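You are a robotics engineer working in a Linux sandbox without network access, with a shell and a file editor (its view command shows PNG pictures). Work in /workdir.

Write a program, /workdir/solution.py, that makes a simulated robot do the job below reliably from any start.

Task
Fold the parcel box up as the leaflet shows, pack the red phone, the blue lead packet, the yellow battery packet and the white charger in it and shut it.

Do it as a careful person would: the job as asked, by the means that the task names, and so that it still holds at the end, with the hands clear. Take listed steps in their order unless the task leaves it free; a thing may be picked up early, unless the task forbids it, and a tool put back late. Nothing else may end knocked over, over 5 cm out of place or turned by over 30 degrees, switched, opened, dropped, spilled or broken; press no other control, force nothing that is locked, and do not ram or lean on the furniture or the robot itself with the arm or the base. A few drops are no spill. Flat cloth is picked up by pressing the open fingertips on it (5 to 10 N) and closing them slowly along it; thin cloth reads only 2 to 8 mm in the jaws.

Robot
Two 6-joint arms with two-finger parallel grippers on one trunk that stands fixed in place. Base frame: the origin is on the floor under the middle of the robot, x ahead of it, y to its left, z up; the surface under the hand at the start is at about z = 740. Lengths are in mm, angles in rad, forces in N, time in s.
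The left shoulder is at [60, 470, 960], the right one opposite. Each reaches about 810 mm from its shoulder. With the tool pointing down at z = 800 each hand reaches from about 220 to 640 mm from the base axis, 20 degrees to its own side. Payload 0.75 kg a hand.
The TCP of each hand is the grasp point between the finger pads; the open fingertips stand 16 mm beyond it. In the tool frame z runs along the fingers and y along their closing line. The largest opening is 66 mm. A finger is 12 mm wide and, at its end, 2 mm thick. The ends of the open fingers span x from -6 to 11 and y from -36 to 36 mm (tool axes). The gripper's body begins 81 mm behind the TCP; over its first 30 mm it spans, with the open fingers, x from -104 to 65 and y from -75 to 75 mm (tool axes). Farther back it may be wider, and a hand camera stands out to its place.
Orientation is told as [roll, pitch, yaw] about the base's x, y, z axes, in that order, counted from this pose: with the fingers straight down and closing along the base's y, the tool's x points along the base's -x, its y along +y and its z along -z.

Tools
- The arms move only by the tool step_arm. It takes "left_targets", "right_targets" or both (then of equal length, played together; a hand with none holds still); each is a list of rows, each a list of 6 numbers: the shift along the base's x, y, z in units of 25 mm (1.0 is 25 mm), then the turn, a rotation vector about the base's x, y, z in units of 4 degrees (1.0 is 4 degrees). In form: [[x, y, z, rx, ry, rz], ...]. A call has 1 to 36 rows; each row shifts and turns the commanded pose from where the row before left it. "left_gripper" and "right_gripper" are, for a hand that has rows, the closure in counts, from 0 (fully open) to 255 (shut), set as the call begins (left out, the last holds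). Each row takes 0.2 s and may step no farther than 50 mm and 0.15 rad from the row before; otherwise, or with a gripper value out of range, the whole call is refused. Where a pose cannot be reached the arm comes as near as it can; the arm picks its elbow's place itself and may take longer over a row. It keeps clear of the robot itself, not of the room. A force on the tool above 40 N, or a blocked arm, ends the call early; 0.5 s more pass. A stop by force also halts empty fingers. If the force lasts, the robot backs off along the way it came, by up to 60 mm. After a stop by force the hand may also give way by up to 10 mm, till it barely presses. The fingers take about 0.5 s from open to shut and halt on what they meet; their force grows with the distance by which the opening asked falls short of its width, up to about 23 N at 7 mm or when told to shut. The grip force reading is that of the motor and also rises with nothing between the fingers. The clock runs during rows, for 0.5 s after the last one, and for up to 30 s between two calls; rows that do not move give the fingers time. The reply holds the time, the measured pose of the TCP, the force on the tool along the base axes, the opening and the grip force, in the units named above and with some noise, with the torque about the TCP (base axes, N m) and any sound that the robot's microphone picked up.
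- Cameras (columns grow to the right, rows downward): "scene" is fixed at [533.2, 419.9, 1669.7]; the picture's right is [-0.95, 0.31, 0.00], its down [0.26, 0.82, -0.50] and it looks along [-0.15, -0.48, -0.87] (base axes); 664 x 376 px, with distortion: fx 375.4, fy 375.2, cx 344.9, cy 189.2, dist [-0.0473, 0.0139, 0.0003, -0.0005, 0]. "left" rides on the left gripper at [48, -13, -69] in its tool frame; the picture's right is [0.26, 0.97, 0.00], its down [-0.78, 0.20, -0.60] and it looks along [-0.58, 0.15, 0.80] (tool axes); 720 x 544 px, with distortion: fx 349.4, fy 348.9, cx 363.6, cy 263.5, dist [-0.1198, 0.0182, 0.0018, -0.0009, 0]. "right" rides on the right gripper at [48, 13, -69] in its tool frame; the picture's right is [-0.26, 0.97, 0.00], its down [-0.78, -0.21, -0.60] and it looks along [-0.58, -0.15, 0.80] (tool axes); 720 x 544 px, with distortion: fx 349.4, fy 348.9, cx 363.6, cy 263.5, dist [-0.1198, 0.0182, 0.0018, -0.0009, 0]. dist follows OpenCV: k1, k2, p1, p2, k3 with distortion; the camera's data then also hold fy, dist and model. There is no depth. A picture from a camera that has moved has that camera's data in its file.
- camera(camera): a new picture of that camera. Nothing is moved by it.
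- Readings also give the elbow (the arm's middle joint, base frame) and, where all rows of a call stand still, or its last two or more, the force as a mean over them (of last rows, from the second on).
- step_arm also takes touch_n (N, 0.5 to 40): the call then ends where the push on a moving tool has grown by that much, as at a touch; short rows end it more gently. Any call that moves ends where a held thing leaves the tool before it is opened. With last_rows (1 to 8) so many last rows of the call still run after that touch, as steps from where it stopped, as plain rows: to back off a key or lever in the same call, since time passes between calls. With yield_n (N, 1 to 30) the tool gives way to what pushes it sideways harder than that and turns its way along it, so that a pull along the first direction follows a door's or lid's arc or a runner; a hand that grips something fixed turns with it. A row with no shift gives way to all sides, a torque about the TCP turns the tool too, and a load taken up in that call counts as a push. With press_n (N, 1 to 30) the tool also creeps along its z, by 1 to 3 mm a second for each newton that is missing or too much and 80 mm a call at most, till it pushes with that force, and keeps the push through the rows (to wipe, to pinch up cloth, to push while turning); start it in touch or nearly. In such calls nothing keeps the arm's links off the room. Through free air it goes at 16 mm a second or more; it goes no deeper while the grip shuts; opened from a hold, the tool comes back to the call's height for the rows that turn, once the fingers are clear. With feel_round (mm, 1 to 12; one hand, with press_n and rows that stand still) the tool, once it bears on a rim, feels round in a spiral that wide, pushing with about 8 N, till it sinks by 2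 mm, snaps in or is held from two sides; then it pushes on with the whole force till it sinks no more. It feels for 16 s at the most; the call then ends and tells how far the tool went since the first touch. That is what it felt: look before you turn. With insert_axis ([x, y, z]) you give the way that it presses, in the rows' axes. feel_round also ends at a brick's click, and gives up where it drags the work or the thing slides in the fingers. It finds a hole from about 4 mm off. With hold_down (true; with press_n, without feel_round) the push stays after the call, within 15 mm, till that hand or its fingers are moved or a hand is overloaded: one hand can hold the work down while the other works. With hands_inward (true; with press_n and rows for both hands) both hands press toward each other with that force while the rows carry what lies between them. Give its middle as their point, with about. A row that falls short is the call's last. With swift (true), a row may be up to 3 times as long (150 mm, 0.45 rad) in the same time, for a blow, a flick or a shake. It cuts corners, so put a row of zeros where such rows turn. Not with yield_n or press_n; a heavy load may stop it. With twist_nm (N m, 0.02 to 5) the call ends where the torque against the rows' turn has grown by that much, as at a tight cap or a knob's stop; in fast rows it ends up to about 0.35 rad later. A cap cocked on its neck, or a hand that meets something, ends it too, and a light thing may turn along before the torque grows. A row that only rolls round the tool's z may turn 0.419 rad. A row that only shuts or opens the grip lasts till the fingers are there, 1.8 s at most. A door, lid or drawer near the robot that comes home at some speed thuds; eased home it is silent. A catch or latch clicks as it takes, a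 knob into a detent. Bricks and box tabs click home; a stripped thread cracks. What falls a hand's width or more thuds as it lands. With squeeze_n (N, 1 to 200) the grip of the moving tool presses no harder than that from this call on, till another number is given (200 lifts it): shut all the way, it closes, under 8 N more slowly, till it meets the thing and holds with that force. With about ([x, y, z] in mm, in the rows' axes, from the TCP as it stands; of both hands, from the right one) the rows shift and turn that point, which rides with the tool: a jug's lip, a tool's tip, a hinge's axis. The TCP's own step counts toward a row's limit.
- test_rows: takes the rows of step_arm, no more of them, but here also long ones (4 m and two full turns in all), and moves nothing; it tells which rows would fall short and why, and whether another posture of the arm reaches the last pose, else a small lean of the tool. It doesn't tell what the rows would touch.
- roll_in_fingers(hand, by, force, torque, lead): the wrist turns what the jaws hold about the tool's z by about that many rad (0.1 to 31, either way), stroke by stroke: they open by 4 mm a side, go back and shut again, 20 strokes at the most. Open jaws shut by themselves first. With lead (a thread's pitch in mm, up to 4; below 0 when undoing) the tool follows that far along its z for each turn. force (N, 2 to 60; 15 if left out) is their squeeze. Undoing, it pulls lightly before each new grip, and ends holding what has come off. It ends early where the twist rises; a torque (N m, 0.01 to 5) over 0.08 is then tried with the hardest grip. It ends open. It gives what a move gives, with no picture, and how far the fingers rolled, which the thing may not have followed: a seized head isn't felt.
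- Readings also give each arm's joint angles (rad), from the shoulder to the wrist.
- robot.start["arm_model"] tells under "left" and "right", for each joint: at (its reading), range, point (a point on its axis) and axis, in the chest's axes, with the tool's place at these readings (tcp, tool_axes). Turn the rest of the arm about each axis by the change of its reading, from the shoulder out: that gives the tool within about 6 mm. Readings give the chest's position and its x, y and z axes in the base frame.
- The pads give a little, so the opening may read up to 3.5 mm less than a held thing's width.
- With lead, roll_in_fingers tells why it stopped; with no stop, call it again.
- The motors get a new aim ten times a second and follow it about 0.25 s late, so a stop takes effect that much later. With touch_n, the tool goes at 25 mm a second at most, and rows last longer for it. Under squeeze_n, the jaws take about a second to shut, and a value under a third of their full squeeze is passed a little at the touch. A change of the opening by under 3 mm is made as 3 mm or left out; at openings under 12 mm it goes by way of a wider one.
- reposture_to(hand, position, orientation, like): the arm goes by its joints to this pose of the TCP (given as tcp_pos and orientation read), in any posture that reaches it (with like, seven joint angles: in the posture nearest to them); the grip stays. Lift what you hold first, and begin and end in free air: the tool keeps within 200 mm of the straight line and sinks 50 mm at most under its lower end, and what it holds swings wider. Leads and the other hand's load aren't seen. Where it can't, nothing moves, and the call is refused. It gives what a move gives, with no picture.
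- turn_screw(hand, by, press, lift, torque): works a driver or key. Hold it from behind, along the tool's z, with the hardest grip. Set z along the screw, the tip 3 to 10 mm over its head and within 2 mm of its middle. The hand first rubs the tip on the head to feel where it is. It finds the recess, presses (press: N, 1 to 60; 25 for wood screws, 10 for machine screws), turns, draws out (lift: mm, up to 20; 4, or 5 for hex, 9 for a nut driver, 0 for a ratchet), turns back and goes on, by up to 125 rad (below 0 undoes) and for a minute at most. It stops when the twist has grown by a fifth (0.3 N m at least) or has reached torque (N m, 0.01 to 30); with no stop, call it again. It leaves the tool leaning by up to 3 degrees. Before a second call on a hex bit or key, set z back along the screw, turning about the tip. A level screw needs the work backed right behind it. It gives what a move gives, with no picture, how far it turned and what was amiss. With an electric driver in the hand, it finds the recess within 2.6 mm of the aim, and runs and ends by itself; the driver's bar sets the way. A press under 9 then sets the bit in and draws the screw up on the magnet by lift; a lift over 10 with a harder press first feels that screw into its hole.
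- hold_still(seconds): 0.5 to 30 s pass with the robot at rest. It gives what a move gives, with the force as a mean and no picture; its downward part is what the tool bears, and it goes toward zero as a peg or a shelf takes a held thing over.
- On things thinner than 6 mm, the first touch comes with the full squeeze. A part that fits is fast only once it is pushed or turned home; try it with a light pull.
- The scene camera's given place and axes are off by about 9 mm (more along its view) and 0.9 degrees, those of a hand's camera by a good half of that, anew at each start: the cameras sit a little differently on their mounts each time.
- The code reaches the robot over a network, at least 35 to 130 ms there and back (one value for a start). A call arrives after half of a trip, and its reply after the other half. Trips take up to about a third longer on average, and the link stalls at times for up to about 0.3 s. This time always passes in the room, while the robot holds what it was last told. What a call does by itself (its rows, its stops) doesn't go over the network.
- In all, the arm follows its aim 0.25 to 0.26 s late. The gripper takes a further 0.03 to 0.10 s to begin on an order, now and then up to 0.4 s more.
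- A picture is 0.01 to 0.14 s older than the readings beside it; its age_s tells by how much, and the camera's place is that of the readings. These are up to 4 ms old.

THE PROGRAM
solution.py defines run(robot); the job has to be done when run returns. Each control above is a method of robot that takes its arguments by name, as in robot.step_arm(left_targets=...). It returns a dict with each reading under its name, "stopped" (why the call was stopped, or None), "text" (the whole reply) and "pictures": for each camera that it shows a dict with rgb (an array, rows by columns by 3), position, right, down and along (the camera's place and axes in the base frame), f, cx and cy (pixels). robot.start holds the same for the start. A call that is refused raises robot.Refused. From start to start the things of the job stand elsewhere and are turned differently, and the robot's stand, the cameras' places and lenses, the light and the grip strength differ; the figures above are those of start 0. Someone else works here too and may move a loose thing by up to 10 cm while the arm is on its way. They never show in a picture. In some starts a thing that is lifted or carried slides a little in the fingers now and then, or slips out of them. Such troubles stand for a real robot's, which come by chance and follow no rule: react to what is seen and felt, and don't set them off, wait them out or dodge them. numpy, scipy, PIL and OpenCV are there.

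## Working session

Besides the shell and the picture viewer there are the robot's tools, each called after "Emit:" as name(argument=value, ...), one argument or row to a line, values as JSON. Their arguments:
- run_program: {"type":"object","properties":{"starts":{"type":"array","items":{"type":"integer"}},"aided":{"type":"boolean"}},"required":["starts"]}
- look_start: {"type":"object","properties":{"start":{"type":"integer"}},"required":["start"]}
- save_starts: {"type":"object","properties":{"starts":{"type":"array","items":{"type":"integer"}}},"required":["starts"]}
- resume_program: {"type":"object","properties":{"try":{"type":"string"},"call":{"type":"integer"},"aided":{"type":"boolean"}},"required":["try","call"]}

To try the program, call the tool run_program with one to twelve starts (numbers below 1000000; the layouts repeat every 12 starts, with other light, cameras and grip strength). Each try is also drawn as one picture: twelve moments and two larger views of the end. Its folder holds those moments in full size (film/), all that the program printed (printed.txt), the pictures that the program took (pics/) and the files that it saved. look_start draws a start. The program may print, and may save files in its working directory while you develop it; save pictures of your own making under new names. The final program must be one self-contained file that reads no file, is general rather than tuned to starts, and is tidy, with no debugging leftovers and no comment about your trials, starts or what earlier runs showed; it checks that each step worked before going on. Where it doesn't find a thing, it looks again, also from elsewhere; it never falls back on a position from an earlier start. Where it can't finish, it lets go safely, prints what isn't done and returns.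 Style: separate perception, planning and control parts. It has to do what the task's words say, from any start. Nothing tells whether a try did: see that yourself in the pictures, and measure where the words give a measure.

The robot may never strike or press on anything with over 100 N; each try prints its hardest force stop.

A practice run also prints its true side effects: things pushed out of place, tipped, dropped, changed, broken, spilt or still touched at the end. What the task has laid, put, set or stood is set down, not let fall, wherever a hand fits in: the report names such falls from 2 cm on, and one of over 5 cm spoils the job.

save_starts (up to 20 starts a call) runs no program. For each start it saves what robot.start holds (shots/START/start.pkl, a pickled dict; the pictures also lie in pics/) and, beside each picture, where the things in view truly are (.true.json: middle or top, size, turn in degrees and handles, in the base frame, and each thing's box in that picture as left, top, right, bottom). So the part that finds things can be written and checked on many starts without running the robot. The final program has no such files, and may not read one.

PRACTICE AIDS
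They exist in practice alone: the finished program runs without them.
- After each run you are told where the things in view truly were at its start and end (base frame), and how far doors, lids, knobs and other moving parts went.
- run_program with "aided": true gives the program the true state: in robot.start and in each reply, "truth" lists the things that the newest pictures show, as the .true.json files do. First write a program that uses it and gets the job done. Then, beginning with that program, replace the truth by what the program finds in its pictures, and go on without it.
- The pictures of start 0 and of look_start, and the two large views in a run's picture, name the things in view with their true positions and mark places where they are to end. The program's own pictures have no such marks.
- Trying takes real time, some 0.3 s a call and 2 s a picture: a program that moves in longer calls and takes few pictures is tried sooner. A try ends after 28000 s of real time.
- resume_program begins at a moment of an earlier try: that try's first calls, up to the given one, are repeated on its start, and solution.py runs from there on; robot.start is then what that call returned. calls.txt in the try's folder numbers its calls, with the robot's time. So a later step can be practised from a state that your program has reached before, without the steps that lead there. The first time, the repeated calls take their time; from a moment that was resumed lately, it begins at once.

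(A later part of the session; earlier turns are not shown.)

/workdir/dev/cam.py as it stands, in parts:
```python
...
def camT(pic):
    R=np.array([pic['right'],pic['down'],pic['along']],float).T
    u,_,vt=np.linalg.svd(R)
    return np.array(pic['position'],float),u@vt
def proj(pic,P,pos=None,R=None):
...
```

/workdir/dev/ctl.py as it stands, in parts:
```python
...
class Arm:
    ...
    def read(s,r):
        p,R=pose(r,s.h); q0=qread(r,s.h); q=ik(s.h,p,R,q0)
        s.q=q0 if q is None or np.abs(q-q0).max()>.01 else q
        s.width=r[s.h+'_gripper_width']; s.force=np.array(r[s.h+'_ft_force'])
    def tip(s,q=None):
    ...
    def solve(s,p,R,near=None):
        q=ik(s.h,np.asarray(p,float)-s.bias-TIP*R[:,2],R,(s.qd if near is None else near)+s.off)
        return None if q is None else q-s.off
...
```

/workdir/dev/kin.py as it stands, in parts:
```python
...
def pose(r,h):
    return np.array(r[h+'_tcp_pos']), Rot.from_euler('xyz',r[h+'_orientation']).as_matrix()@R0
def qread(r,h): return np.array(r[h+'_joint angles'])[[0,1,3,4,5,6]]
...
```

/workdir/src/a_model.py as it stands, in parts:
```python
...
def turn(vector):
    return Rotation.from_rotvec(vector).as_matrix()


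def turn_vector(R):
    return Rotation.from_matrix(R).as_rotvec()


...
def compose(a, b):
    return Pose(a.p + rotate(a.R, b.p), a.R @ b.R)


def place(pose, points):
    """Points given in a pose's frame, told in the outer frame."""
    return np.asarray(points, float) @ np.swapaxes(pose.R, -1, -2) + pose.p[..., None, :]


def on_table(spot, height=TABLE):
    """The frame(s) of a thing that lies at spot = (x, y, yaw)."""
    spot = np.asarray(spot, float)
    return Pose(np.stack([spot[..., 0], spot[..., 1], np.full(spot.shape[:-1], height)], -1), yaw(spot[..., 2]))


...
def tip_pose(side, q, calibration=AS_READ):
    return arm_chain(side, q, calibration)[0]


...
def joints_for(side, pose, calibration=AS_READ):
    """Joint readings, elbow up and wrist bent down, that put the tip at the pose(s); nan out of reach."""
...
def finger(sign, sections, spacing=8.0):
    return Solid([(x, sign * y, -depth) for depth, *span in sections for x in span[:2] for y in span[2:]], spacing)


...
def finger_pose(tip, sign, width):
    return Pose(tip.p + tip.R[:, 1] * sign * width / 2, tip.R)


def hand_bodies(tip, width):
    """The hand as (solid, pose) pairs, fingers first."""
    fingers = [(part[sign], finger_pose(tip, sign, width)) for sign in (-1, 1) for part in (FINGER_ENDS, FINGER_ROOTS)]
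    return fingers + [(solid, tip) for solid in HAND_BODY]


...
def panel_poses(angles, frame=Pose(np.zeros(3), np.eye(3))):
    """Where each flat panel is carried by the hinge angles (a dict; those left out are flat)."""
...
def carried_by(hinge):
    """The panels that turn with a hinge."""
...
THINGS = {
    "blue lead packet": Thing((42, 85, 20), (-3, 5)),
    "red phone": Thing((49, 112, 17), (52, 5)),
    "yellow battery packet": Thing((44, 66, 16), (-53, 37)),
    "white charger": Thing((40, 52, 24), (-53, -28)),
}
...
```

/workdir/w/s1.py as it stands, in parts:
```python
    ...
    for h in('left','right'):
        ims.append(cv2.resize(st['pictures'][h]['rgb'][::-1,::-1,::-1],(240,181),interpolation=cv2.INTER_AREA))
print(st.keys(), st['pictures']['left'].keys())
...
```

View /workdir/w/a.png

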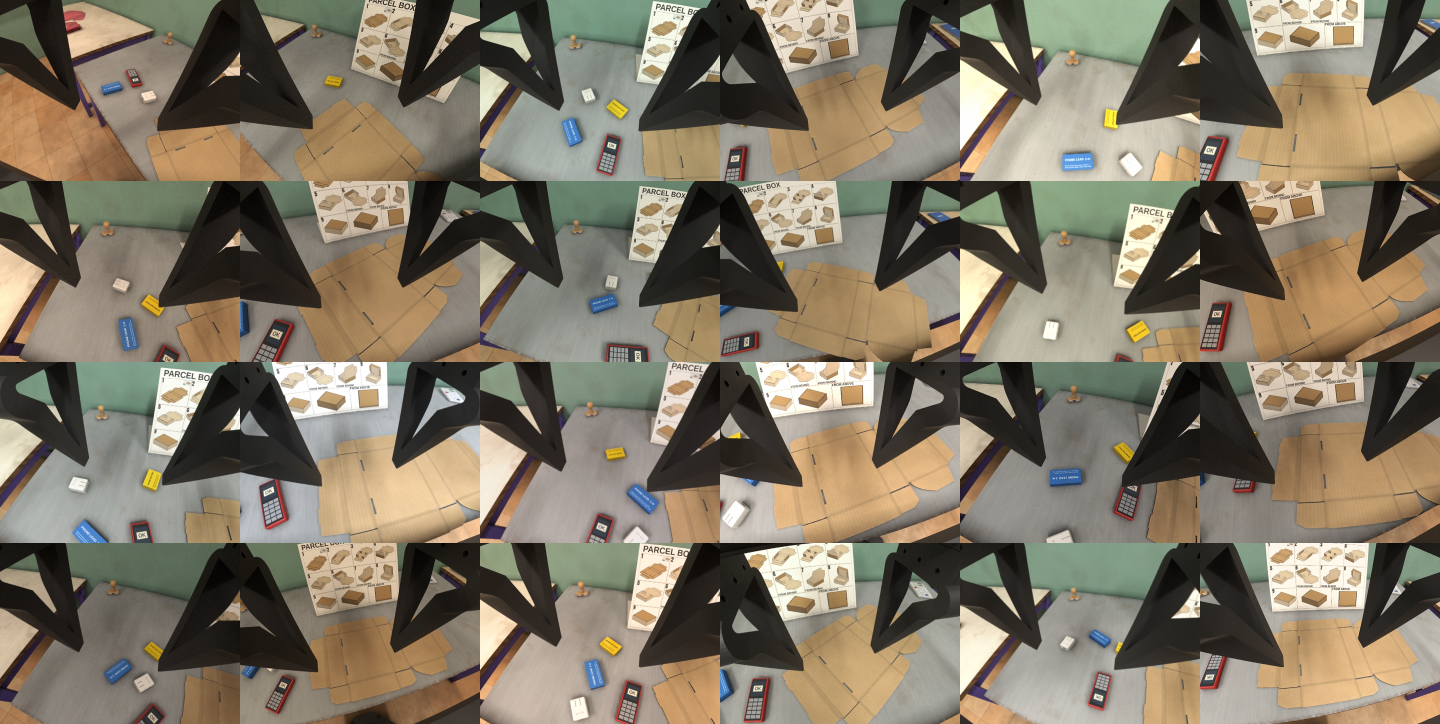

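```bash
cd /workdir; cat > src/b_perception.py <<'E'


# ======================================================================================
# Perception
# ======================================================================================

ARM = {"left": slice(0, 26), "right": slice(26, 52)}
SPOT, HEIGHT = slice(52, 55), 55
HINGE = {name: 56 + k for k, name in enumerate(HINGES)}
STATE_SIZE = 56 + len(HINGES)


def sample(image, uv):
    return ndimage.map_coordinates(image, [uv[..., 1], uv[..., 0]], order=1, mode="nearest")


def disc(radius):
    return cv2.getStructuringElement(cv2.MORPH_ELLIPSE, (2 * radius + 1, 2 * radius + 1))


def grow(mask, radius):
    return cv2.dilate(mask.astype(np.uint8), disc(radius)) > 0


def shrink(mask, radius):
    return cv2.erode(mask.astype(np.uint8), disc(radius)) > 0


def grey_balance(rgb, gains=None):
    """Channel gains that make the table, the commonest near-grey in a picture, neutral."""
    pixels = cv2.blur(rgb, (5, 5))[::5, ::5].reshape(-1, 3).astype(float) + 1
    pixels = pixels[(pixels.mean(1) > 60) & (pixels.max(1) < 245)]
    tint = np.log(pixels[:, [0, 2]] / pixels[:, [1]])
    if gains is None:
        counts, xs, ys = np.histogram2d(*tint.T, bins=25, range=[[-0.15, 0.2], [-0.2, 0.15]])
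        i, j = np.unravel_index(ndimage.gaussian_filter(counts, 1).argmax(), counts.shape)
        centre = np.array([xs[i], ys[j]])
    else:
        centre = -np.log(gains[[0, 2]])
    for _ in range(3):
        near = np.linalg.norm(tint - centre, axis=1) < 0.04
        if near.mean() > 0.1:
            centre = tint[near].mean(0)
    return np.exp(-np.array([centre[0], 0, centre[1]]))


class View:
    """A hand camera's picture, free of distortion and colour cast, with the posture it was taken in."""

    BORDER = 50

    def __init__(self, side, picture, joints, widths, gains):
        self.side, self.joints, self.widths = side, joints, widths
        axes = np.array([picture["right"], picture["down"], picture["along"]], float).T
        tip = tip_pose(side, joints[side])
        self.mount = Pose(tip.R.T @ (np.array(picture["position"]) - tip.p), tip.R.T @ turn(turn_vector(axes)))
        self.focal = np.array([picture["f"], picture.get("fy", picture["f"])])
        self.centre = np.array([picture["cx"], picture["cy"]]) + self.BORDER
        self.shape = tuple(n + 2 * self.BORDER for n in picture["rgb"].shape[:2])
        lens = [np.array([[self.focal[0], 0, self.centre[0] - b], [0, self.focal[1], self.centre[1] - b], [0, 0, 1]])
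                for b in (self.BORDER, 0)]
        maps = cv2.initUndistortRectifyMap(lens[0], np.array(picture.get("dist", [0.0] * 5)), None, lens[1],
                                           self.shape[::-1], cv2.CV_32FC1)
        rgb = cv2.remap(picture["rgb"].astype("f4"), *maps, cv2.INTER_LINEAR, borderMode=cv2.BORDER_REPLICATE)
        self.framed = cv2.remap(np.ones(picture["rgb"].shape[:2], np.uint8), *maps, cv2.INTER_NEAREST) > 0
        red, green, blue = np.moveaxis(cv2.GaussianBlur(rgb, (0, 0), 0.8) * gains.astype("f4"), 2, 0)
        total = red + green + blue + 12
        self.light = np.log(total)
        self.warm = (red - blue) / total
        self.green = (green - (red + blue) / 2) / total
        self.hidden = ~self.framed

    def camera(self, calibration):
        mount = Pose(self.mount.p + calibration[CAMERA], turn(calibration[CAMERA_TURN]) @ self.mount.R)
        return compose(tip_pose(self.side, self.joints[self.side], calibration), mount)

    def project(self, camera, points):
        local = (points - camera.p) @ camera.R
        return local[..., :2] / np.maximum(local[..., 2:], 1) * self.focal + self.centre, local[..., 2]

    def rays(self, camera, uv):
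        """The pixels' rays, scaled so that a length along them is a depth."""
        return np.concatenate([(uv - self.centre) / self.focal, np.ones(uv.shape[:-1] + (1,))], -1) @ camera.R.T

    def covered(self, camera, bodies, step=1):
        """The pixels, each step-th of them, that the bodies cover."""
        mask = np.zeros((-(-self.shape[0] // step), -(-self.shape[1] // step)), np.uint8)
        for solid, pose in bodies:
            corners = place(pose, solid.corners)
            uv, depth = self.project(camera, corners)
            if depth.min() < 10:
                cuts = [a + (b - a) * (da - 10) / (da - db) for a, da in zip(corners, depth)
                        for b, db in zip(corners, depth) if da >= 10 > db]
                uv = self.project(camera, np.array([*corners[depth >= 10], *cuts]).reshape(-1, 3))[0]
            if len(uv) > 2:
                cv2.fillConvexPoly(mask, cv2.convexHull((uv * (8 / step)).astype(np.int32)), 1, shift=3)
        return mask > 0

    def shows(self, uv, mask=None):
        """Whether the pixels lie in the picture and clear of the robot (or in the given mask)."""
        u, v = np.rint(uv[..., 0]).astype(int), np.rint(uv[..., 1]).astype(int)
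        inside = (u >= 0) & (v >= 0) & (u < self.shape[1]) & (v < self.shape[0])
        return inside & (~self.hidden if mask is None else mask)[v * inside, u * inside]

    def card(self):
        """+1 where a pixel has the colour of card, -1 where it has not, 0 where it doesn't tell."""
        telling = ~self.hidden & (self.warm < 0.4) & (self.warm > -0.1) & (self.green > -0.05)
        return np.clip((self.warm - 0.09) / 0.04, -1, 1) * telling


Edges = namedtuple("Edges", "points owner edge uv normal depth on_table")


def trace_edges(view, camera, bodies, owners, table):
    """Points on the visible outlines of the bodies numbered in owners; on_table marks those seen against it."""
    eyes = [(camera.p - pose.p) @ pose.R for _, pose in bodies]
    found = []
    for k in owners:
        solid, pose = bodies[k]
        keep = solid.outline(eyes[k])
        points = place(pose, solid.points[keep])
        uv, depth = view.project(camera, points)
        along = view.project(camera, points + 0.5 * solid.tangents[keep] @ pose.R.T)[0] - uv
        inward = view.project(camera, points + 0.01 * (place(pose, solid.corners).mean(0) - points))[0] - uv
        normal = along[:, ::-1] * [1, -1] / (np.linalg.norm(along, axis=1, keepdims=True) + 1e-9)
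        normal *= -np.sign((normal * inward).sum(1, keepdims=True))
        found.append((points, np.full(len(uv), k), 1024 * k + solid.edges[keep], uv, normal, depth))
    points, owner, edge, uv, normal, depth = map(np.concatenate, zip(*found))
    keep = (depth > 30) & view.shows(uv + 3 * normal) & view.shows(uv - 3 * normal)
    points, owner, edge, uv, normal, depth = (a[keep] for a in (points, owner, edge, uv, normal, depth))
    rays = view.rays(camera, np.concatenate([uv + k * normal for k in (-2.5, 1, 5)]))
    nearest = np.min([solid.hit(eye, rays @ pose.R) for (solid, pose), eye in zip(bodies, eyes)], 0)
    inner, outer, farther = nearest.reshape(3, -1)
    clear = np.isinf(outer) & np.isinf(farther)
    keep = (inner > depth - 12) & (clear | (np.minimum(outer, farther) > depth + 8))
    clear &= table.lies_behind(camera.p, rays[2 * len(uv):])
    return Edges(*(a[keep] for a in (points, owner, edge, uv, normal, depth, clear)))


def edge_profiles(view, edges, reach):
    """Offsets along each edge point's normal, and how much of an edge the picture shows at them."""
    offsets = np.arange(-reach - 3, reach + 4)
    across = edges.uv[:, None] + offsets[:, None] * edges.normal[:, None]
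    grid = across + np.arange(-4, 5, 2)[:, None, None, None] * (edges.normal[:, None, ::-1] * [1, -1])
    light, warm = (ndimage.gaussian_filter1d(sample(image, grid), 1.0, axis=2, order=1)
                   for image in (view.light, view.warm))
    against_table = -warm.mean(0) / 0.012
    against_any = 0.6 * np.hypot(light.mean(0) / 0.02, warm.mean(0) / 0.012) + 0.4 * np.abs(light).mean(0) / 0.02
    strength = np.where(edges.on_table[:, None], against_table, against_any)
    return offsets, strength * view.shows(across) * (np.abs(offsets) <= reach)


def best_offsets(offsets, strength, spread):
    """Where each profile peaks, nearer peaks being preferred, and how high."""
    rows = np.arange(len(strength))
    rank = np.sqrt(np.maximum(strength, 0)) * np.exp(-0.5 * (offsets / spread[:, None]) ** 2)
    rank[:, 1:-1] *= (strength[:, 1:-1] >= strength[:, 2:]) & (strength[:, 1:-1] >= strength[:, :-2])
    k = np.clip(rank.argmax(1), 1, len(offsets) - 2)
    a, b, c = strength[rows, k - 1], strength[rows, k], strength[rows, k + 1]
    return offsets[k] + np.clip(0.5 * (a - c) / np.minimum(a - 2 * b + c, -1e-6), -1, 1), b


def climb(score, spot, steps):
    """Pattern search for the best spot near the given one."""
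    spot, best = np.array(spot, float), score(spot)
    for step in steps:
        moves = np.concatenate([np.diag(step), -np.diag(step)])
        for _ in range(12):
            scores = [score(spot + move) for move in moves]
            if max(scores) <= best:
                break
            best, spot = max(scores), spot + moves[np.argmax(scores)]
    return spot, best


class TableMap:
    """Where the bare table top has been seen, and what has to be taken to stand elsewhere."""

    CELL, LOW, SHAPE = 5.0, np.array([50.0, -800.0]), (170, 320)

    def __init__(self):
        self.height = TABLE
        self.bare = self.inset = self.headroom = None

    def cells(self):
        xy = self.LOW + self.CELL * np.stack(np.indices(self.SHAPE), -1)
        return np.concatenate([xy, np.full(self.SHAPE + (1,), self.height)], -1)

    def at(self, grid, points):
        index = np.clip(np.rint((points[..., :2] - self.LOW) / self.CELL), 0, np.array(self.SHAPE) - 1).astype(int)
        return grid[index[..., 0], index[..., 1]]

    def lies_behind(self, eye, rays):
        if self.bare is None:
            return np.ones(rays.shape[:-1], bool)
        reach = (self.height - eye[2]) / np.minimum(rays[..., 2:], -1e-3)
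        return self.at(self.bare, eye + reach * rays)

    def under(self, bodies):
        mask = np.zeros(self.SHAPE, np.uint8)
        for solid, pose in bodies:
            corners = (place(pose, solid.corners)[:, 1::-1] - self.LOW[::-1]) / self.CELL
            cv2.fillConvexPoly(mask, cv2.convexHull((corners * 8).astype(np.int32)), 1, shift=3)
        return mask > 0

    def survey(self, sightings, blank, things, height):
        """Spreads out from the blank over all that is smooth and grey in the (view, camera) sightings."""
        self.height = height
        cells, known = self.cells(), self.under(blank)
        patches = []
        for view, camera in sightings:
            uv, depth = view.project(camera, cells)
            seen = view.shows(uv) & (depth > 50) & (np.linalg.norm(cells - camera.p, axis=-1) < 800)
            labels = ndimage.label(plain_grey(view))[0]
            patches.append(seen * labels[tuple(np.rint(uv[..., ::-1] * seen[..., None]).astype(int).transpose(2, 0, 1))])
        bare = np.zeros(self.SHAPE, bool)
        seeds = grow(known, 3) & ~grow(known, 1)
        for _ in range(4):
            for patch in patches:
                hits, sizes = np.bincount(patch[seeds], minlength=patch.max() + 1), np.bincount(patch.ravel())
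                bare |= (patch > 0) & ((hits > 15) & ((hits > 0.15 * sizes) | (hits > 60)))[patch]
            seeds |= shrink(bare, 1)
        bare = shrink(grow(bare | known | grow(self.under(things), 2), 3), 3)
        islands = ndimage.label(bare)[0]
        self.bare = islands == np.bincount(islands[known]).argmax()
        self.inset = (ndimage.distance_transform_edt(self.bare) - ndimage.distance_transform_edt(~self.bare)) * self.CELL
        blocked = ~self.bare & (np.cumsum(shrink(self.bare, 4), 0) > 0) | ~self.bare.any(0) & (cells[..., 0] > 350)
        self.headroom = (ndimage.distance_transform_edt(~blocked) - ndimage.distance_transform_edt(blocked)) * self.CELL

    def clearance(self, points):
        """How far points are from what stands beyond the bare table, taken to be low at its rim and to rise."""
        beside, above = self.at(self.headroom, points), points[..., 2] - self.height
        return np.maximum(beside, np.maximum((above - 80 + 2 * np.minimum(beside, 0)) / 2.2, above - 300))


def plain_grey(view):
    light = cv2.GaussianBlur(view.light, (0, 0), 1.2)
    slope = np.hypot(*np.gradient(light))
    warm, green = (cv2.GaussianBlur(image, (0, 0), 2) for image in (view.warm, view.green))
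    grey = (np.abs(warm - 0.005) < 0.045) & (np.abs(green) < 0.022) & ~view.hidden
    return shrink(grey & (slope < 0.018), 1)


def thing_colour(view, name):
    """+1 where a pixel has the thing's colour, -1 where it has not, 0 where it doesn't tell."""
    if name == "white charger":
        grey = (np.abs(view.warm) < 0.07) & (np.abs(view.green) < 0.03) & ~view.hidden
        around = [cv2.blur(image.astype("f4"), (151, 151)) for image in (view.light * grey, grey)]
        excess = view.light - around[0] / np.maximum(around[1], 1e-3)
        evidence = np.where(grey, np.clip((excess - 0.09) / 0.06, -1, 1), -1)
    elif name == "blue lead packet":
        evidence = np.clip((-view.warm - 0.08) / 0.05, -1, 1)
    elif name == "yellow battery packet":
        evidence = np.clip(np.minimum(view.warm - 0.2, view.green - 0.05) / 0.03, -1, 1)
    else:
        evidence = np.clip(np.minimum(view.warm - 0.12, -view.green - 0.07) / 0.03, -1, 1)
    filled = np.zeros(view.shape, np.uint8)
    outlines = cv2.findContours(shrink(grow(evidence > 0.3, 2), 2).astype(np.uint8), cv2.RETR_EXTERNAL,
                                cv2.CHAIN_APPROX_SIMPLE)[0]
    for outline in outlines:
        cv2.fillConvexPoly(filled, cv2.convexHull(outline), 1)
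    return np.where(filled, 1.0, evidence) * ~view.hidden


def find_thing(name, view, camera, height, allowed):
    """The best match for a thing that lies at this height: (spot, quality up to 1), or None.

    allowed(spot) rules places out."""
    evidence = thing_colour(view, name)
    coarse = cv2.blur(evidence, (2, 2))[::2, ::2]
    solid, (width, length, tall) = THING_SOLIDS[name], THINGS[name].size
    labels, count = ndimage.label(evidence > 0.3)
    areas = np.bincount(labels.ravel())
    best = None
    for blob in np.flatnonzero(areas[1:] > 150) + 1:
        ray = view.rays(camera, np.argwhere(labels == blob).mean(0)[::-1])
        depth = (height + tall / 2 - camera.p[2]) / min(ray[2], -1e-3)
        middle = camera.p + depth * ray
        expected = width * length * view.focal.prod() / depth ** 2
        if not (0.15 < areas[blob] / expected < 3.5 and allowed(middle)):
            continue

        def cover(spot):
            return view.covered(camera, [(solid, on_table(spot, height))], 2)

        def score(spot):
            return coarse[cover(spot)].sum()

        starts = sorted(([*middle[:2], angle] for angle in range(0, 180, 20)), key=score)[-2:]
        spot, total = max((climb(score, start, [(8, 8, 10), (3, 3, 4), (1, 1, 1.5)]) for start in starts),
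                          key=lambda result: result[1])
        mask = cover(spot)
        beside = grow(mask, 5) & ~grow(mask, 2)
        uncut = view.shows(view.project(camera, place(on_table(spot, height), solid.corners))[0]).mean()
        quality = total / mask.sum() * (0.7 + 0.3 * uncut) - (coarse[beside] > 0).mean()
        if best is None or quality > best[1]:
            best = spot, quality
    return best


class Belief:
    """A Gaussian estimate of both arms' calibration, the box's place and its hinge angles."""

    def __init__(self):
        self.x = np.zeros(STATE_SIZE)
        self.x[HEIGHT] = TABLE
        self.P = np.diag(np.r_[CALIBRATION_SIGMA, CALIBRATION_SIGMA, 30, 30, 8, 3, [0.3] * len(HINGES)] ** 2)
        self.postures = {}
        self.table = TableMap()
        self.things = {}

    @property
    def spot(self):
        return self.x[SPOT].copy()

    @property
    def frame(self):
        return on_table(self.x[SPOT], self.x[HEIGHT])

    def calibration(self, side):
        return self.x[ARM[side]]

    def angle(self, hinge):
        return self.x[HINGE[hinge]]

    def angles(self, x=None):
        return dict(zip(HINGES, (self.x if x is None else x)[HEIGHT + 1:]))

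    def doubt(self, hinge):
        return np.sqrt(self.P[HINGE[hinge], HINGE[hinge]])

    def box_bodies(self, x=None):
        x = self.x if x is None else x
        poses = panel_poses(self.angles(x), on_table(x[SPOT], x[HEIGHT]))
        return [(PANELS[name].solid, poses[name]) for name in PANELS]

    def thing_bodies(self):
        return [(THING_SOLIDS[name], on_table(spot, self.x[HEIGHT])) for name, spot in self.things.items()]

    def loosen(self, index, sigma):
        index = np.arange(STATE_SIZE)[index]
        self.P[index, index] += np.square(sigma)

    def expect(self, hinge, angle, sigma):
        """Replaces what is known of a hinge."""
        k = HINGE[hinge]
        self.P[k], self.P[:, k] = 0, 0
        self.x[k], self.P[k, k] = angle, sigma ** 2

    def mask_robot(self, view):
        camera = view.camera(self.calibration(view.side))
        bodies = {side: hand_bodies(tip_pose(side, view.joints[side], self.calibration(side)), view.widths[side])
                  for side in SIDES}
        own = view.covered(camera, bodies[view.side][:4])
        other = view.covered(camera, bodies[OTHER[view.side]] + [(DECK, Pose(np.zeros(3), np.eye(3)))])
        black = (view.light < np.log(150)) & (np.abs(view.warm) < 0.08)
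        near = grow(own | other, 25)
        view.hidden = grow(own | other | ~view.framed | grow(shrink(black & near, 3), 3), 4)

    def take_in(self, view):
        """Readies the belief for a new view: what was left of the arm's error fades with the change of posture."""
        q = view.joints[view.side]
        fade = np.exp(-np.linalg.norm((q - self.postures.get(view.side, q)) * [2, 2, 2, 1, 1, 0.5]))
        rest = np.arange(STATE_SIZE)[ARM[view.side]][REST.start:]
        self.x[rest] *= fade
        self.P[rest] *= fade
        self.P[:, rest] *= fade
        self.loosen(rest, CALIBRATION_SIGMA[REST.start:] * np.sqrt(1.02 - fade ** 2))
        self.postures[view.side] = q
        self.mask_robot(view)

    def pixel_rates(self, view, x, edges, on_box):
        """How far each edge point moves along its normal, in pixels, for a change of each part of the state."""
        calibration = x[ARM[view.side]]
        camera = view.camera(calibration)
        slope = edges.normal * view.focal
        local = np.c_[slope, -(edges.normal * (edges.uv - view.centre)).sum(1)] / edges.depth[:, None]
        pull = local @ camera.R.T
        twists = []
        for k, sigma in enumerate(CALIBRATION_SIGMA * 1e-3):
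            moved = view.camera(calibration + sigma * np.eye(26)[k])
            twists.append(np.r_[moved.p - camera.p, turn_vector(moved.R @ camera.R.T)] / sigma)
        rates = np.zeros((len(pull), STATE_SIZE))
        rates[:, ARM[view.side]] = -np.c_[pull, np.cross(edges.points - camera.p, pull)] @ np.array(twists).T
        if not on_box:
            rates[:, ARM[view.side]] *= np.isin(np.arange(26), np.arange(CAMERA.start, CAMERA_TURN.stop))
            return rates
        frame = on_table(x[SPOT], x[HEIGHT])
        rates[:, SPOT] = np.c_[pull[:, :2], np.radians(np.cross(edges.points - frame.p, pull)[:, 2])]
        rates[:, HEIGHT] = pull[:, 2]
        poses, names = panel_poses(self.angles(x), frame), np.array(list(PANELS))[edges.owner]
        for name in HINGES:
            hinge, axis = place(poses[name], [PANELS[name].hinge])[0], poses[name].R @ PANELS[name].axis
            rates[:, HINGE[name]] = np.radians(np.cross(edges.points - hinge, pull) @ axis) * np.isin(names, carried_by(name))
        return rates

    def fit(self, view, measure, start, reaches, on_box=True):
        """The state and covariance that best explain the edges that measure(x, reach) finds."""
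        x, P = start.copy(), self.P
        for reach in reaches:
            edges, offsets, strength = measure(x, reach)
            if len(edges.uv) < 4:
                break
            J = self.pixel_rates(view, x, edges, on_box)
            spread = np.clip(2 * np.sqrt(((J @ self.P) * J).sum(1)), 2.5, reach)
            miss, peak = best_offsets(offsets, strength, spread)
            mm = view.focal[0] / edges.depth
            alike = np.unique(edges.edge, return_inverse=True, return_counts=True)
            variance = (0.6 ** 2 + (0.2 * mm) ** 2 + alike[2][alike[1]] * (0.3 * mm) ** 2) * np.where(edges.on_table, 1, 2.5)
            weight = np.clip(peak - 0.7, 0, 1) / variance
            width = np.maximum(0.25 * spread, 0.7 * mm + 0.5)
            origin, residual = x, miss
            for _ in range(4):
                trust = weight / (1 + (residual / width) ** 2) ** (1 if reach > 6 else 2)
                P = np.linalg.solve(np.eye(STATE_SIZE) + self.P @ (J.T * trust) @ J, self.P)
                x = self.x + P @ (J.T * trust) @ (miss + J @ (origin - self.x))
                residual = miss - J @ (x - origin)
        return x, (P + P.T) / 2

    def fit_fingers(self, view):
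        """Places the camera on the hand by the outlines of the open fingers."""
        def measure(x, reach):
            calibration = x[ARM[view.side]]
            tip = tip_pose(view.side, view.joints[view.side], calibration)
            bodies = [(FINGER_ENDS[sign], finger_pose(tip, sign, view.widths[view.side])) for sign in (-1, 1)]
            edges = trace_edges(view, view.camera(calibration), bodies, (0, 1), TableMap())
            edges = Edges(*(a[(edges.points - tip.p) @ tip.R[:, 2] > -32] for a in edges))
            offsets = np.arange(-reach - 3, reach + 4)
            light = sample(view.light, edges.uv[:, None] + offsets[:, None] * edges.normal[:, None])
            dark_within = ndimage.minimum_filter1d(light, 7, axis=1) < np.log(230)
            rise = ndimage.gaussian_filter1d(np.exp(light), 1.0, axis=1, order=1)
            return edges, offsets, dark_within * rise / 12

        view.hidden = ~view.framed
        self.x, self.P = self.fit(view, measure, self.x, (36, 24, 14, 8, 5, 3), on_box=False)
        self.mask_robot(view)

    def fit_box(self, view, start, reaches, ignore=()):
        owners = [k for k, name in enumerate(PANELS) if name not in ignore]

        def measure(x, reach):
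            edges = trace_edges(view, view.camera(x[ARM[view.side]]), self.box_bodies(x), owners, self.table)
            return edges, *edge_profiles(view, edges, reach)

        return self.fit(view, measure, start, reaches)

    def support(self, view, x, names=tuple(PANELS)):
        """For each visible edge point of the panels, how well (0 to 1) the picture bears it out."""
        owners = [k for k, name in enumerate(PANELS) if name in names]
        edges = trace_edges(view, view.camera(x[ARM[view.side]]), self.box_bodies(x), owners, self.table)
        if not len(edges.uv):
            return edges, np.zeros(0)
        offsets, strength = edge_profiles(view, edges, 3)
        return edges, np.clip((strength * np.exp(-0.5 * (offsets / 3) ** 2)).max(1) / 1.5 - 0.33, 0, 1)

    def card_evidence(self, view, step):
        """The view's card colour, thinned out; it counts as card only in front of the bare table."""
        uv = np.stack(np.meshgrid(np.arange(0, view.shape[1], step), np.arange(0, view.shape[0], step)), -1)
        camera = view.camera(self.calibration(view.side))
        card = cv2.blur(view.card(), (step, step))[::step, ::step]
        return np.where(self.table.lies_behind(camera.p, view.rays(camera, uv)), card, np.minimum(card, 0.3 * card))

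    def misfit(self, view, x):
        """The share of the box's area in the picture on which picture and state clearly disagree."""
        card = self.card_evidence(view, 4)
        model = view.covered(view.camera(x[ARM[view.side]]), self.box_bodies(x), 4)
        wrong = shrink(model & (card < -0.5), 1).sum()
        if self.table.bare is not None:
            wrong += shrink(~model & (card > 0.5), 1).sum()
        return wrong / max((model & (card != 0)).sum(), 500)

    def search_spot(self, views, shifts, turns):
        """The state with the box moved to where, of all the shifts and turns, it best covers the card in the views."""
        evidence = [(view, view.camera(self.calibration(view.side)), self.card_evidence(view, 8)) for view in views]
        poses = panel_poses(self.angles())
        bodies = [(PANELS[name].solid, poses[name]) for name in PANELS]

        def score(spot):
            frame, total = on_table(spot, self.x[HEIGHT]), 0
            for view, camera, card in evidence:
                total += card[view.covered(Pose((camera.p - frame.p) @ frame.R, frame.R.T @ camera.R), bodies, 8)].sum()
            return total

        spots = sorted((self.spot + spot for spot in itertools.product(shifts, shifts, turns)), key=score)
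        x = self.x.copy()
        x[SPOT] = max((climb(score, spot, [(20, 20, 8), (8, 8, 3), (3, 3, 1)]) for spot in spots[-8:]),
                      key=lambda result: result[1])[0]
        return x

    def search_hinge(self, view, x, hinge, low, high, unsure):
        """The angle between low and high that the view bears out best, and by how much it beats distant ones."""
        names = [name for name in carried_by(hinge)
                 if not any(name in carried_by(other) for other in unsure if other in carried_by(hinge)[1:])]
        skipped = [name for other in unsure if other != hinge for name in carried_by(other) if name not in names]
        camera, card = view.camera(x[ARM[view.side]]), self.card_evidence(view, 3)
        angles, scores, trial = np.arange(low, high + 1, 2.0), [], x.copy()
        for trial[HINGE[hinge]] in angles:
            bodies = [body for name, body in zip(PANELS, self.box_bodies(trial)) if name not in skipped]
            edges, borne = self.support(view, trial, names)
            scores.append((borne - 0.45).sum() + card[view.covered(camera, bodies, 3)].sum() / 40)
        scores = np.array(scores) - 0.5 * ((angles - self.angle(hinge)) / max(self.doubt(hinge), 10)) ** 2
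        best = scores.argmax()
        return angles[best], scores[best] - scores[np.abs(angles - angles[best]) > 9].max(initial=scores.min())

    def update(self, view, unsure=None):
        """Corrects the belief by a view; unsure maps hinges to the ranges that they may lie in.

        Returns whether the picture could be explained."""
        unsure = dict(unsure or {})
        loose = [name for hinge in unsure for name in carried_by(hinge)]
        saved = self.x.copy(), self.P.copy()
        for lost in (False, True):
            x = self.x
            if lost:
                self.x = x = self.search_spot([view], (-80, -40, 0, 40, 80), (-16, 0, 16))
                self.loosen(SPOT, (15, 15, 5))
            if unsure:
                x = self.fit_box(view, x, (24, 14, 8, 5), loose)[0]
                waiting = dict(unsure)
                for hinge, (low, high) in unsure.items():
                    x[HINGE[hinge]], lead = self.search_hinge(view, x, hinge, low, high, waiting)
                    if lead > 2:
                        self.expect(hinge, x[HINGE[hinge]], 4)
                        del waiting[hinge]
                loose = [name for hinge in waiting for name in carried_by(hinge)]
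            x, P = self.fit_box(view, x, (10, 6, 4, 3) if unsure else (28, 18, 11, 7, 4, 3), loose)
            if self.misfit(view, x) < (0.04 if not loose else 0.15):
                self.x, self.P = x, P
                return True
            self.x, self.P = saved[0].copy(), saved[1].copy()
        return False

    def find_blank(self, views):
        """Looks for the flat blank anywhere before the robot."""
        self.x[SPOT] = 420, -60, 180
        self.x = self.search_spot(views, (-180, -120, -60, 0, 60, 120, 180), range(-180, 180, 20))
        return [self.update(view) for view in views]
E
cat > dev/lib.py <<'E'
import glob,pickle,sys,time
for f in sorted(glob.glob('/workdir/src/*.py')): exec(compile(open(f).read(),f,'exec'))
np.set_printoptions(precision=1,suppress=True,linewidth=200)
def qstart(r,h):
    p=np.array(r[h+'_tcp_pos']); R=Rotation.from_euler('xyz',r[h+'_orientation']).as_matrix()@DOWN
    return joints_for(h,Pose(p+16*R[:,2],R))
def startview(st,h):
    pic=st['pictures'][h]; return View(h,pic,{s:qstart(st,s) for s in SIDES},{s:st[s+'_gripper_width'] for s in SIDES},grey_balance(pic['rgb']))
def img(v):
    t=np.exp(v.light); r=t*(1/3-v.green/3+v.warm/2); b=t*(1/3-v.green/3-v.warm/2); g=t*(1/3+2*v.green/3)
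    im=np.clip(np.dstack([b,g,r]),0,255); im=255*(im/255)**.75; im[v.hidden]*=[1,.6,.6]; return im.astype('u1')
def draw(b,v,x=None,k=.6,tag=''):
    x=b.x if x is None else x; im=cv2.resize(img(v),None,fx=k,fy=k,interpolation=cv2.INTER_AREA); e,s=b.support(v,x)
    for uv,t,q in zip(e.uv,e.on_table,s): cv2.circle(im,tuple((uv*k*4).astype(int)),5,((0,255,0) if t else (255,255,0)) if q>.4 else (0,0,255),-1,cv2.LINE_AA,2)
    im=im[::-1,::-1].copy(); cv2.putText(im,tag,(3,14),0,.45,(0,255,255),1,cv2.LINE_AA); return im
def sheet(ims,cols,path='/workdir/w/a.png'):
    ims=list(ims)
    while len(ims)%cols: ims.append(0*ims[0])
    cv2.imwrite(path,np.vstack([np.hstack(ims[i:i+cols]) for i in range(0,len(ims),cols)]))
E
cat > w/f1.py <<'E'
exec(open('/workdir/dev/lib.py').read())
from scipy.optimize import least_squares
V=[startview(pickle.load(open(f'shots/{s}/start.pkl','rb')),h) for s in range(12) for h in SIDES]
def setf(p):
    sec=((0,p[0],p[1],0,p[2]),(40,*p[3:7]))
    for s in(-1,1): FINGER_ENDS[s]=finger(s,sec,3.)
def run(show=False):
    out=[];cal=[];ims=[]
    for v in V:
        b=Belief(); b.fit_fingers(v); c=b.calibration(v.side); cal.append(c[14:20]*[1,1,1,1e3,1e3,1e3]); v.hidden0=v.hidden; v.hidden=~v.framed
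        tip=tip_pose(v.side,v.joints[v.side],c); bodies=[(FINGER_ENDS[s],finger_pose(tip,s,v.widths[v.side])) for s in(-1,1)]
        e=trace_edges(v,v.camera(c),bodies,(0,1),TableMap()); e=Edges(*(a[(e.points-tip.p)@tip.R[:,2]>-32] for a in e)); o=np.arange(-12,13)
        l=np.exp(sample(v.light,e.uv[:,None]+o[:,None]*e.normal[:,None])); m,pk=best_offsets(o,ndimage.gaussian_filter1d(l,1,axis=1,order=1),np.full(len(l),8.))
        L=(e.points-tip.p)@tip.R; L[:,1]=np.abs(L[:,1])-33; near=np.sign((e.points-tip.p)@tip.R[:,1])*HANDED[v.side]
        out.append(np.c_[L,near,m*e.depth/v.focal[0],pk]); v.hidden=v.hidden0
        im=img(v)
        for uv in e.uv: cv2.circle(im,tuple(uv.astype(int)),1,(0,255,0),-1)
        ims.append(cv2.resize(im[::-1,::-1],None,fx=.58,fy=.58,interpolation=cv2.INTER_AREA))
    A=np.vstack(out); A=A[A[:,5]>10]; cal=np.array(cal)
    for key in sorted({tuple(r) for r in A[:,:4].round(0)}):
        m=(A[:,:4].round(0)==key).all(1)
        if m.sum()>8 and (int(-key[2])%9<3): print(np.array(key),'%.2f %.2f'%(np.median(A[m,4]),1.48*np.median(np.abs(A[m,4]-np.median(A[m,4])))),end=' | ')
    print('\nleft',cal[::2].mean(0),cal[::2].std(0),'right',cal[1::2].mean(0),cal[1::2].std(0)); sheet(ims[:6],3)
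run()
E
python3 w/f1.py
```

```text
[-13.   2. -27.  -1.] -1.78 0.91 | [-13.   2. -27.   1.] -1.11 0.80 | [-10.   1. -19.  -1.] -1.80 0.88 | [-10.   1. -19.   1.] -0.98 0.78 | [ -7.   1. -10.  -1.] -1.73 0.60 | [ -7.   1. -10.   1.] -0.82 0.73 | [-4.  0. -1. -1.] -1.62 0.39 | [-4.  0. -1.  1.] -0.62 0.61 | [-2.  0. -0. -1.] -0.93 0.53 | [-2.  0. -0.  1.] -0.02 0.45 | [ 1.  0.  0. -1.] 0.03 0.14 | [1. 0. 0. 1.] 0.22 0.21 | [ 4.  0. -0. -1.] 0.03 0.13 | [ 4.  0. -0.  1.] 0.18 0.20 | [ 7.  0. -0. -1.] 0.04 0.17 | [ 7.  0. -0.  1.] 0.16 0.17 | [ 9.  3. -1. -1.] 0.39 0.49 | [ 9.  3. -1.  1.] 0.26 0.33 | [12.  6. -9. -1.] -0.45 0.49 | [12.  6. -9.  1.] -0.63 0.50 | [ 15.  10. -20.  -1.] -1.64 0.46 | [ 15.  10. -20.   1.] -1.77 0.43 | [ 18.  13. -28.  -1.] -2.09 0.25 | 
left [-2.1  1.7  2.2  0.4 -0.1 -0.7] [1.9 2.6 2.1 1.6 0.5 1.2] right [-2.2  1.1  3.  -1.1  0.   0.3] [3.1 2.4 5.9 1.3 0.8 0.8]
```

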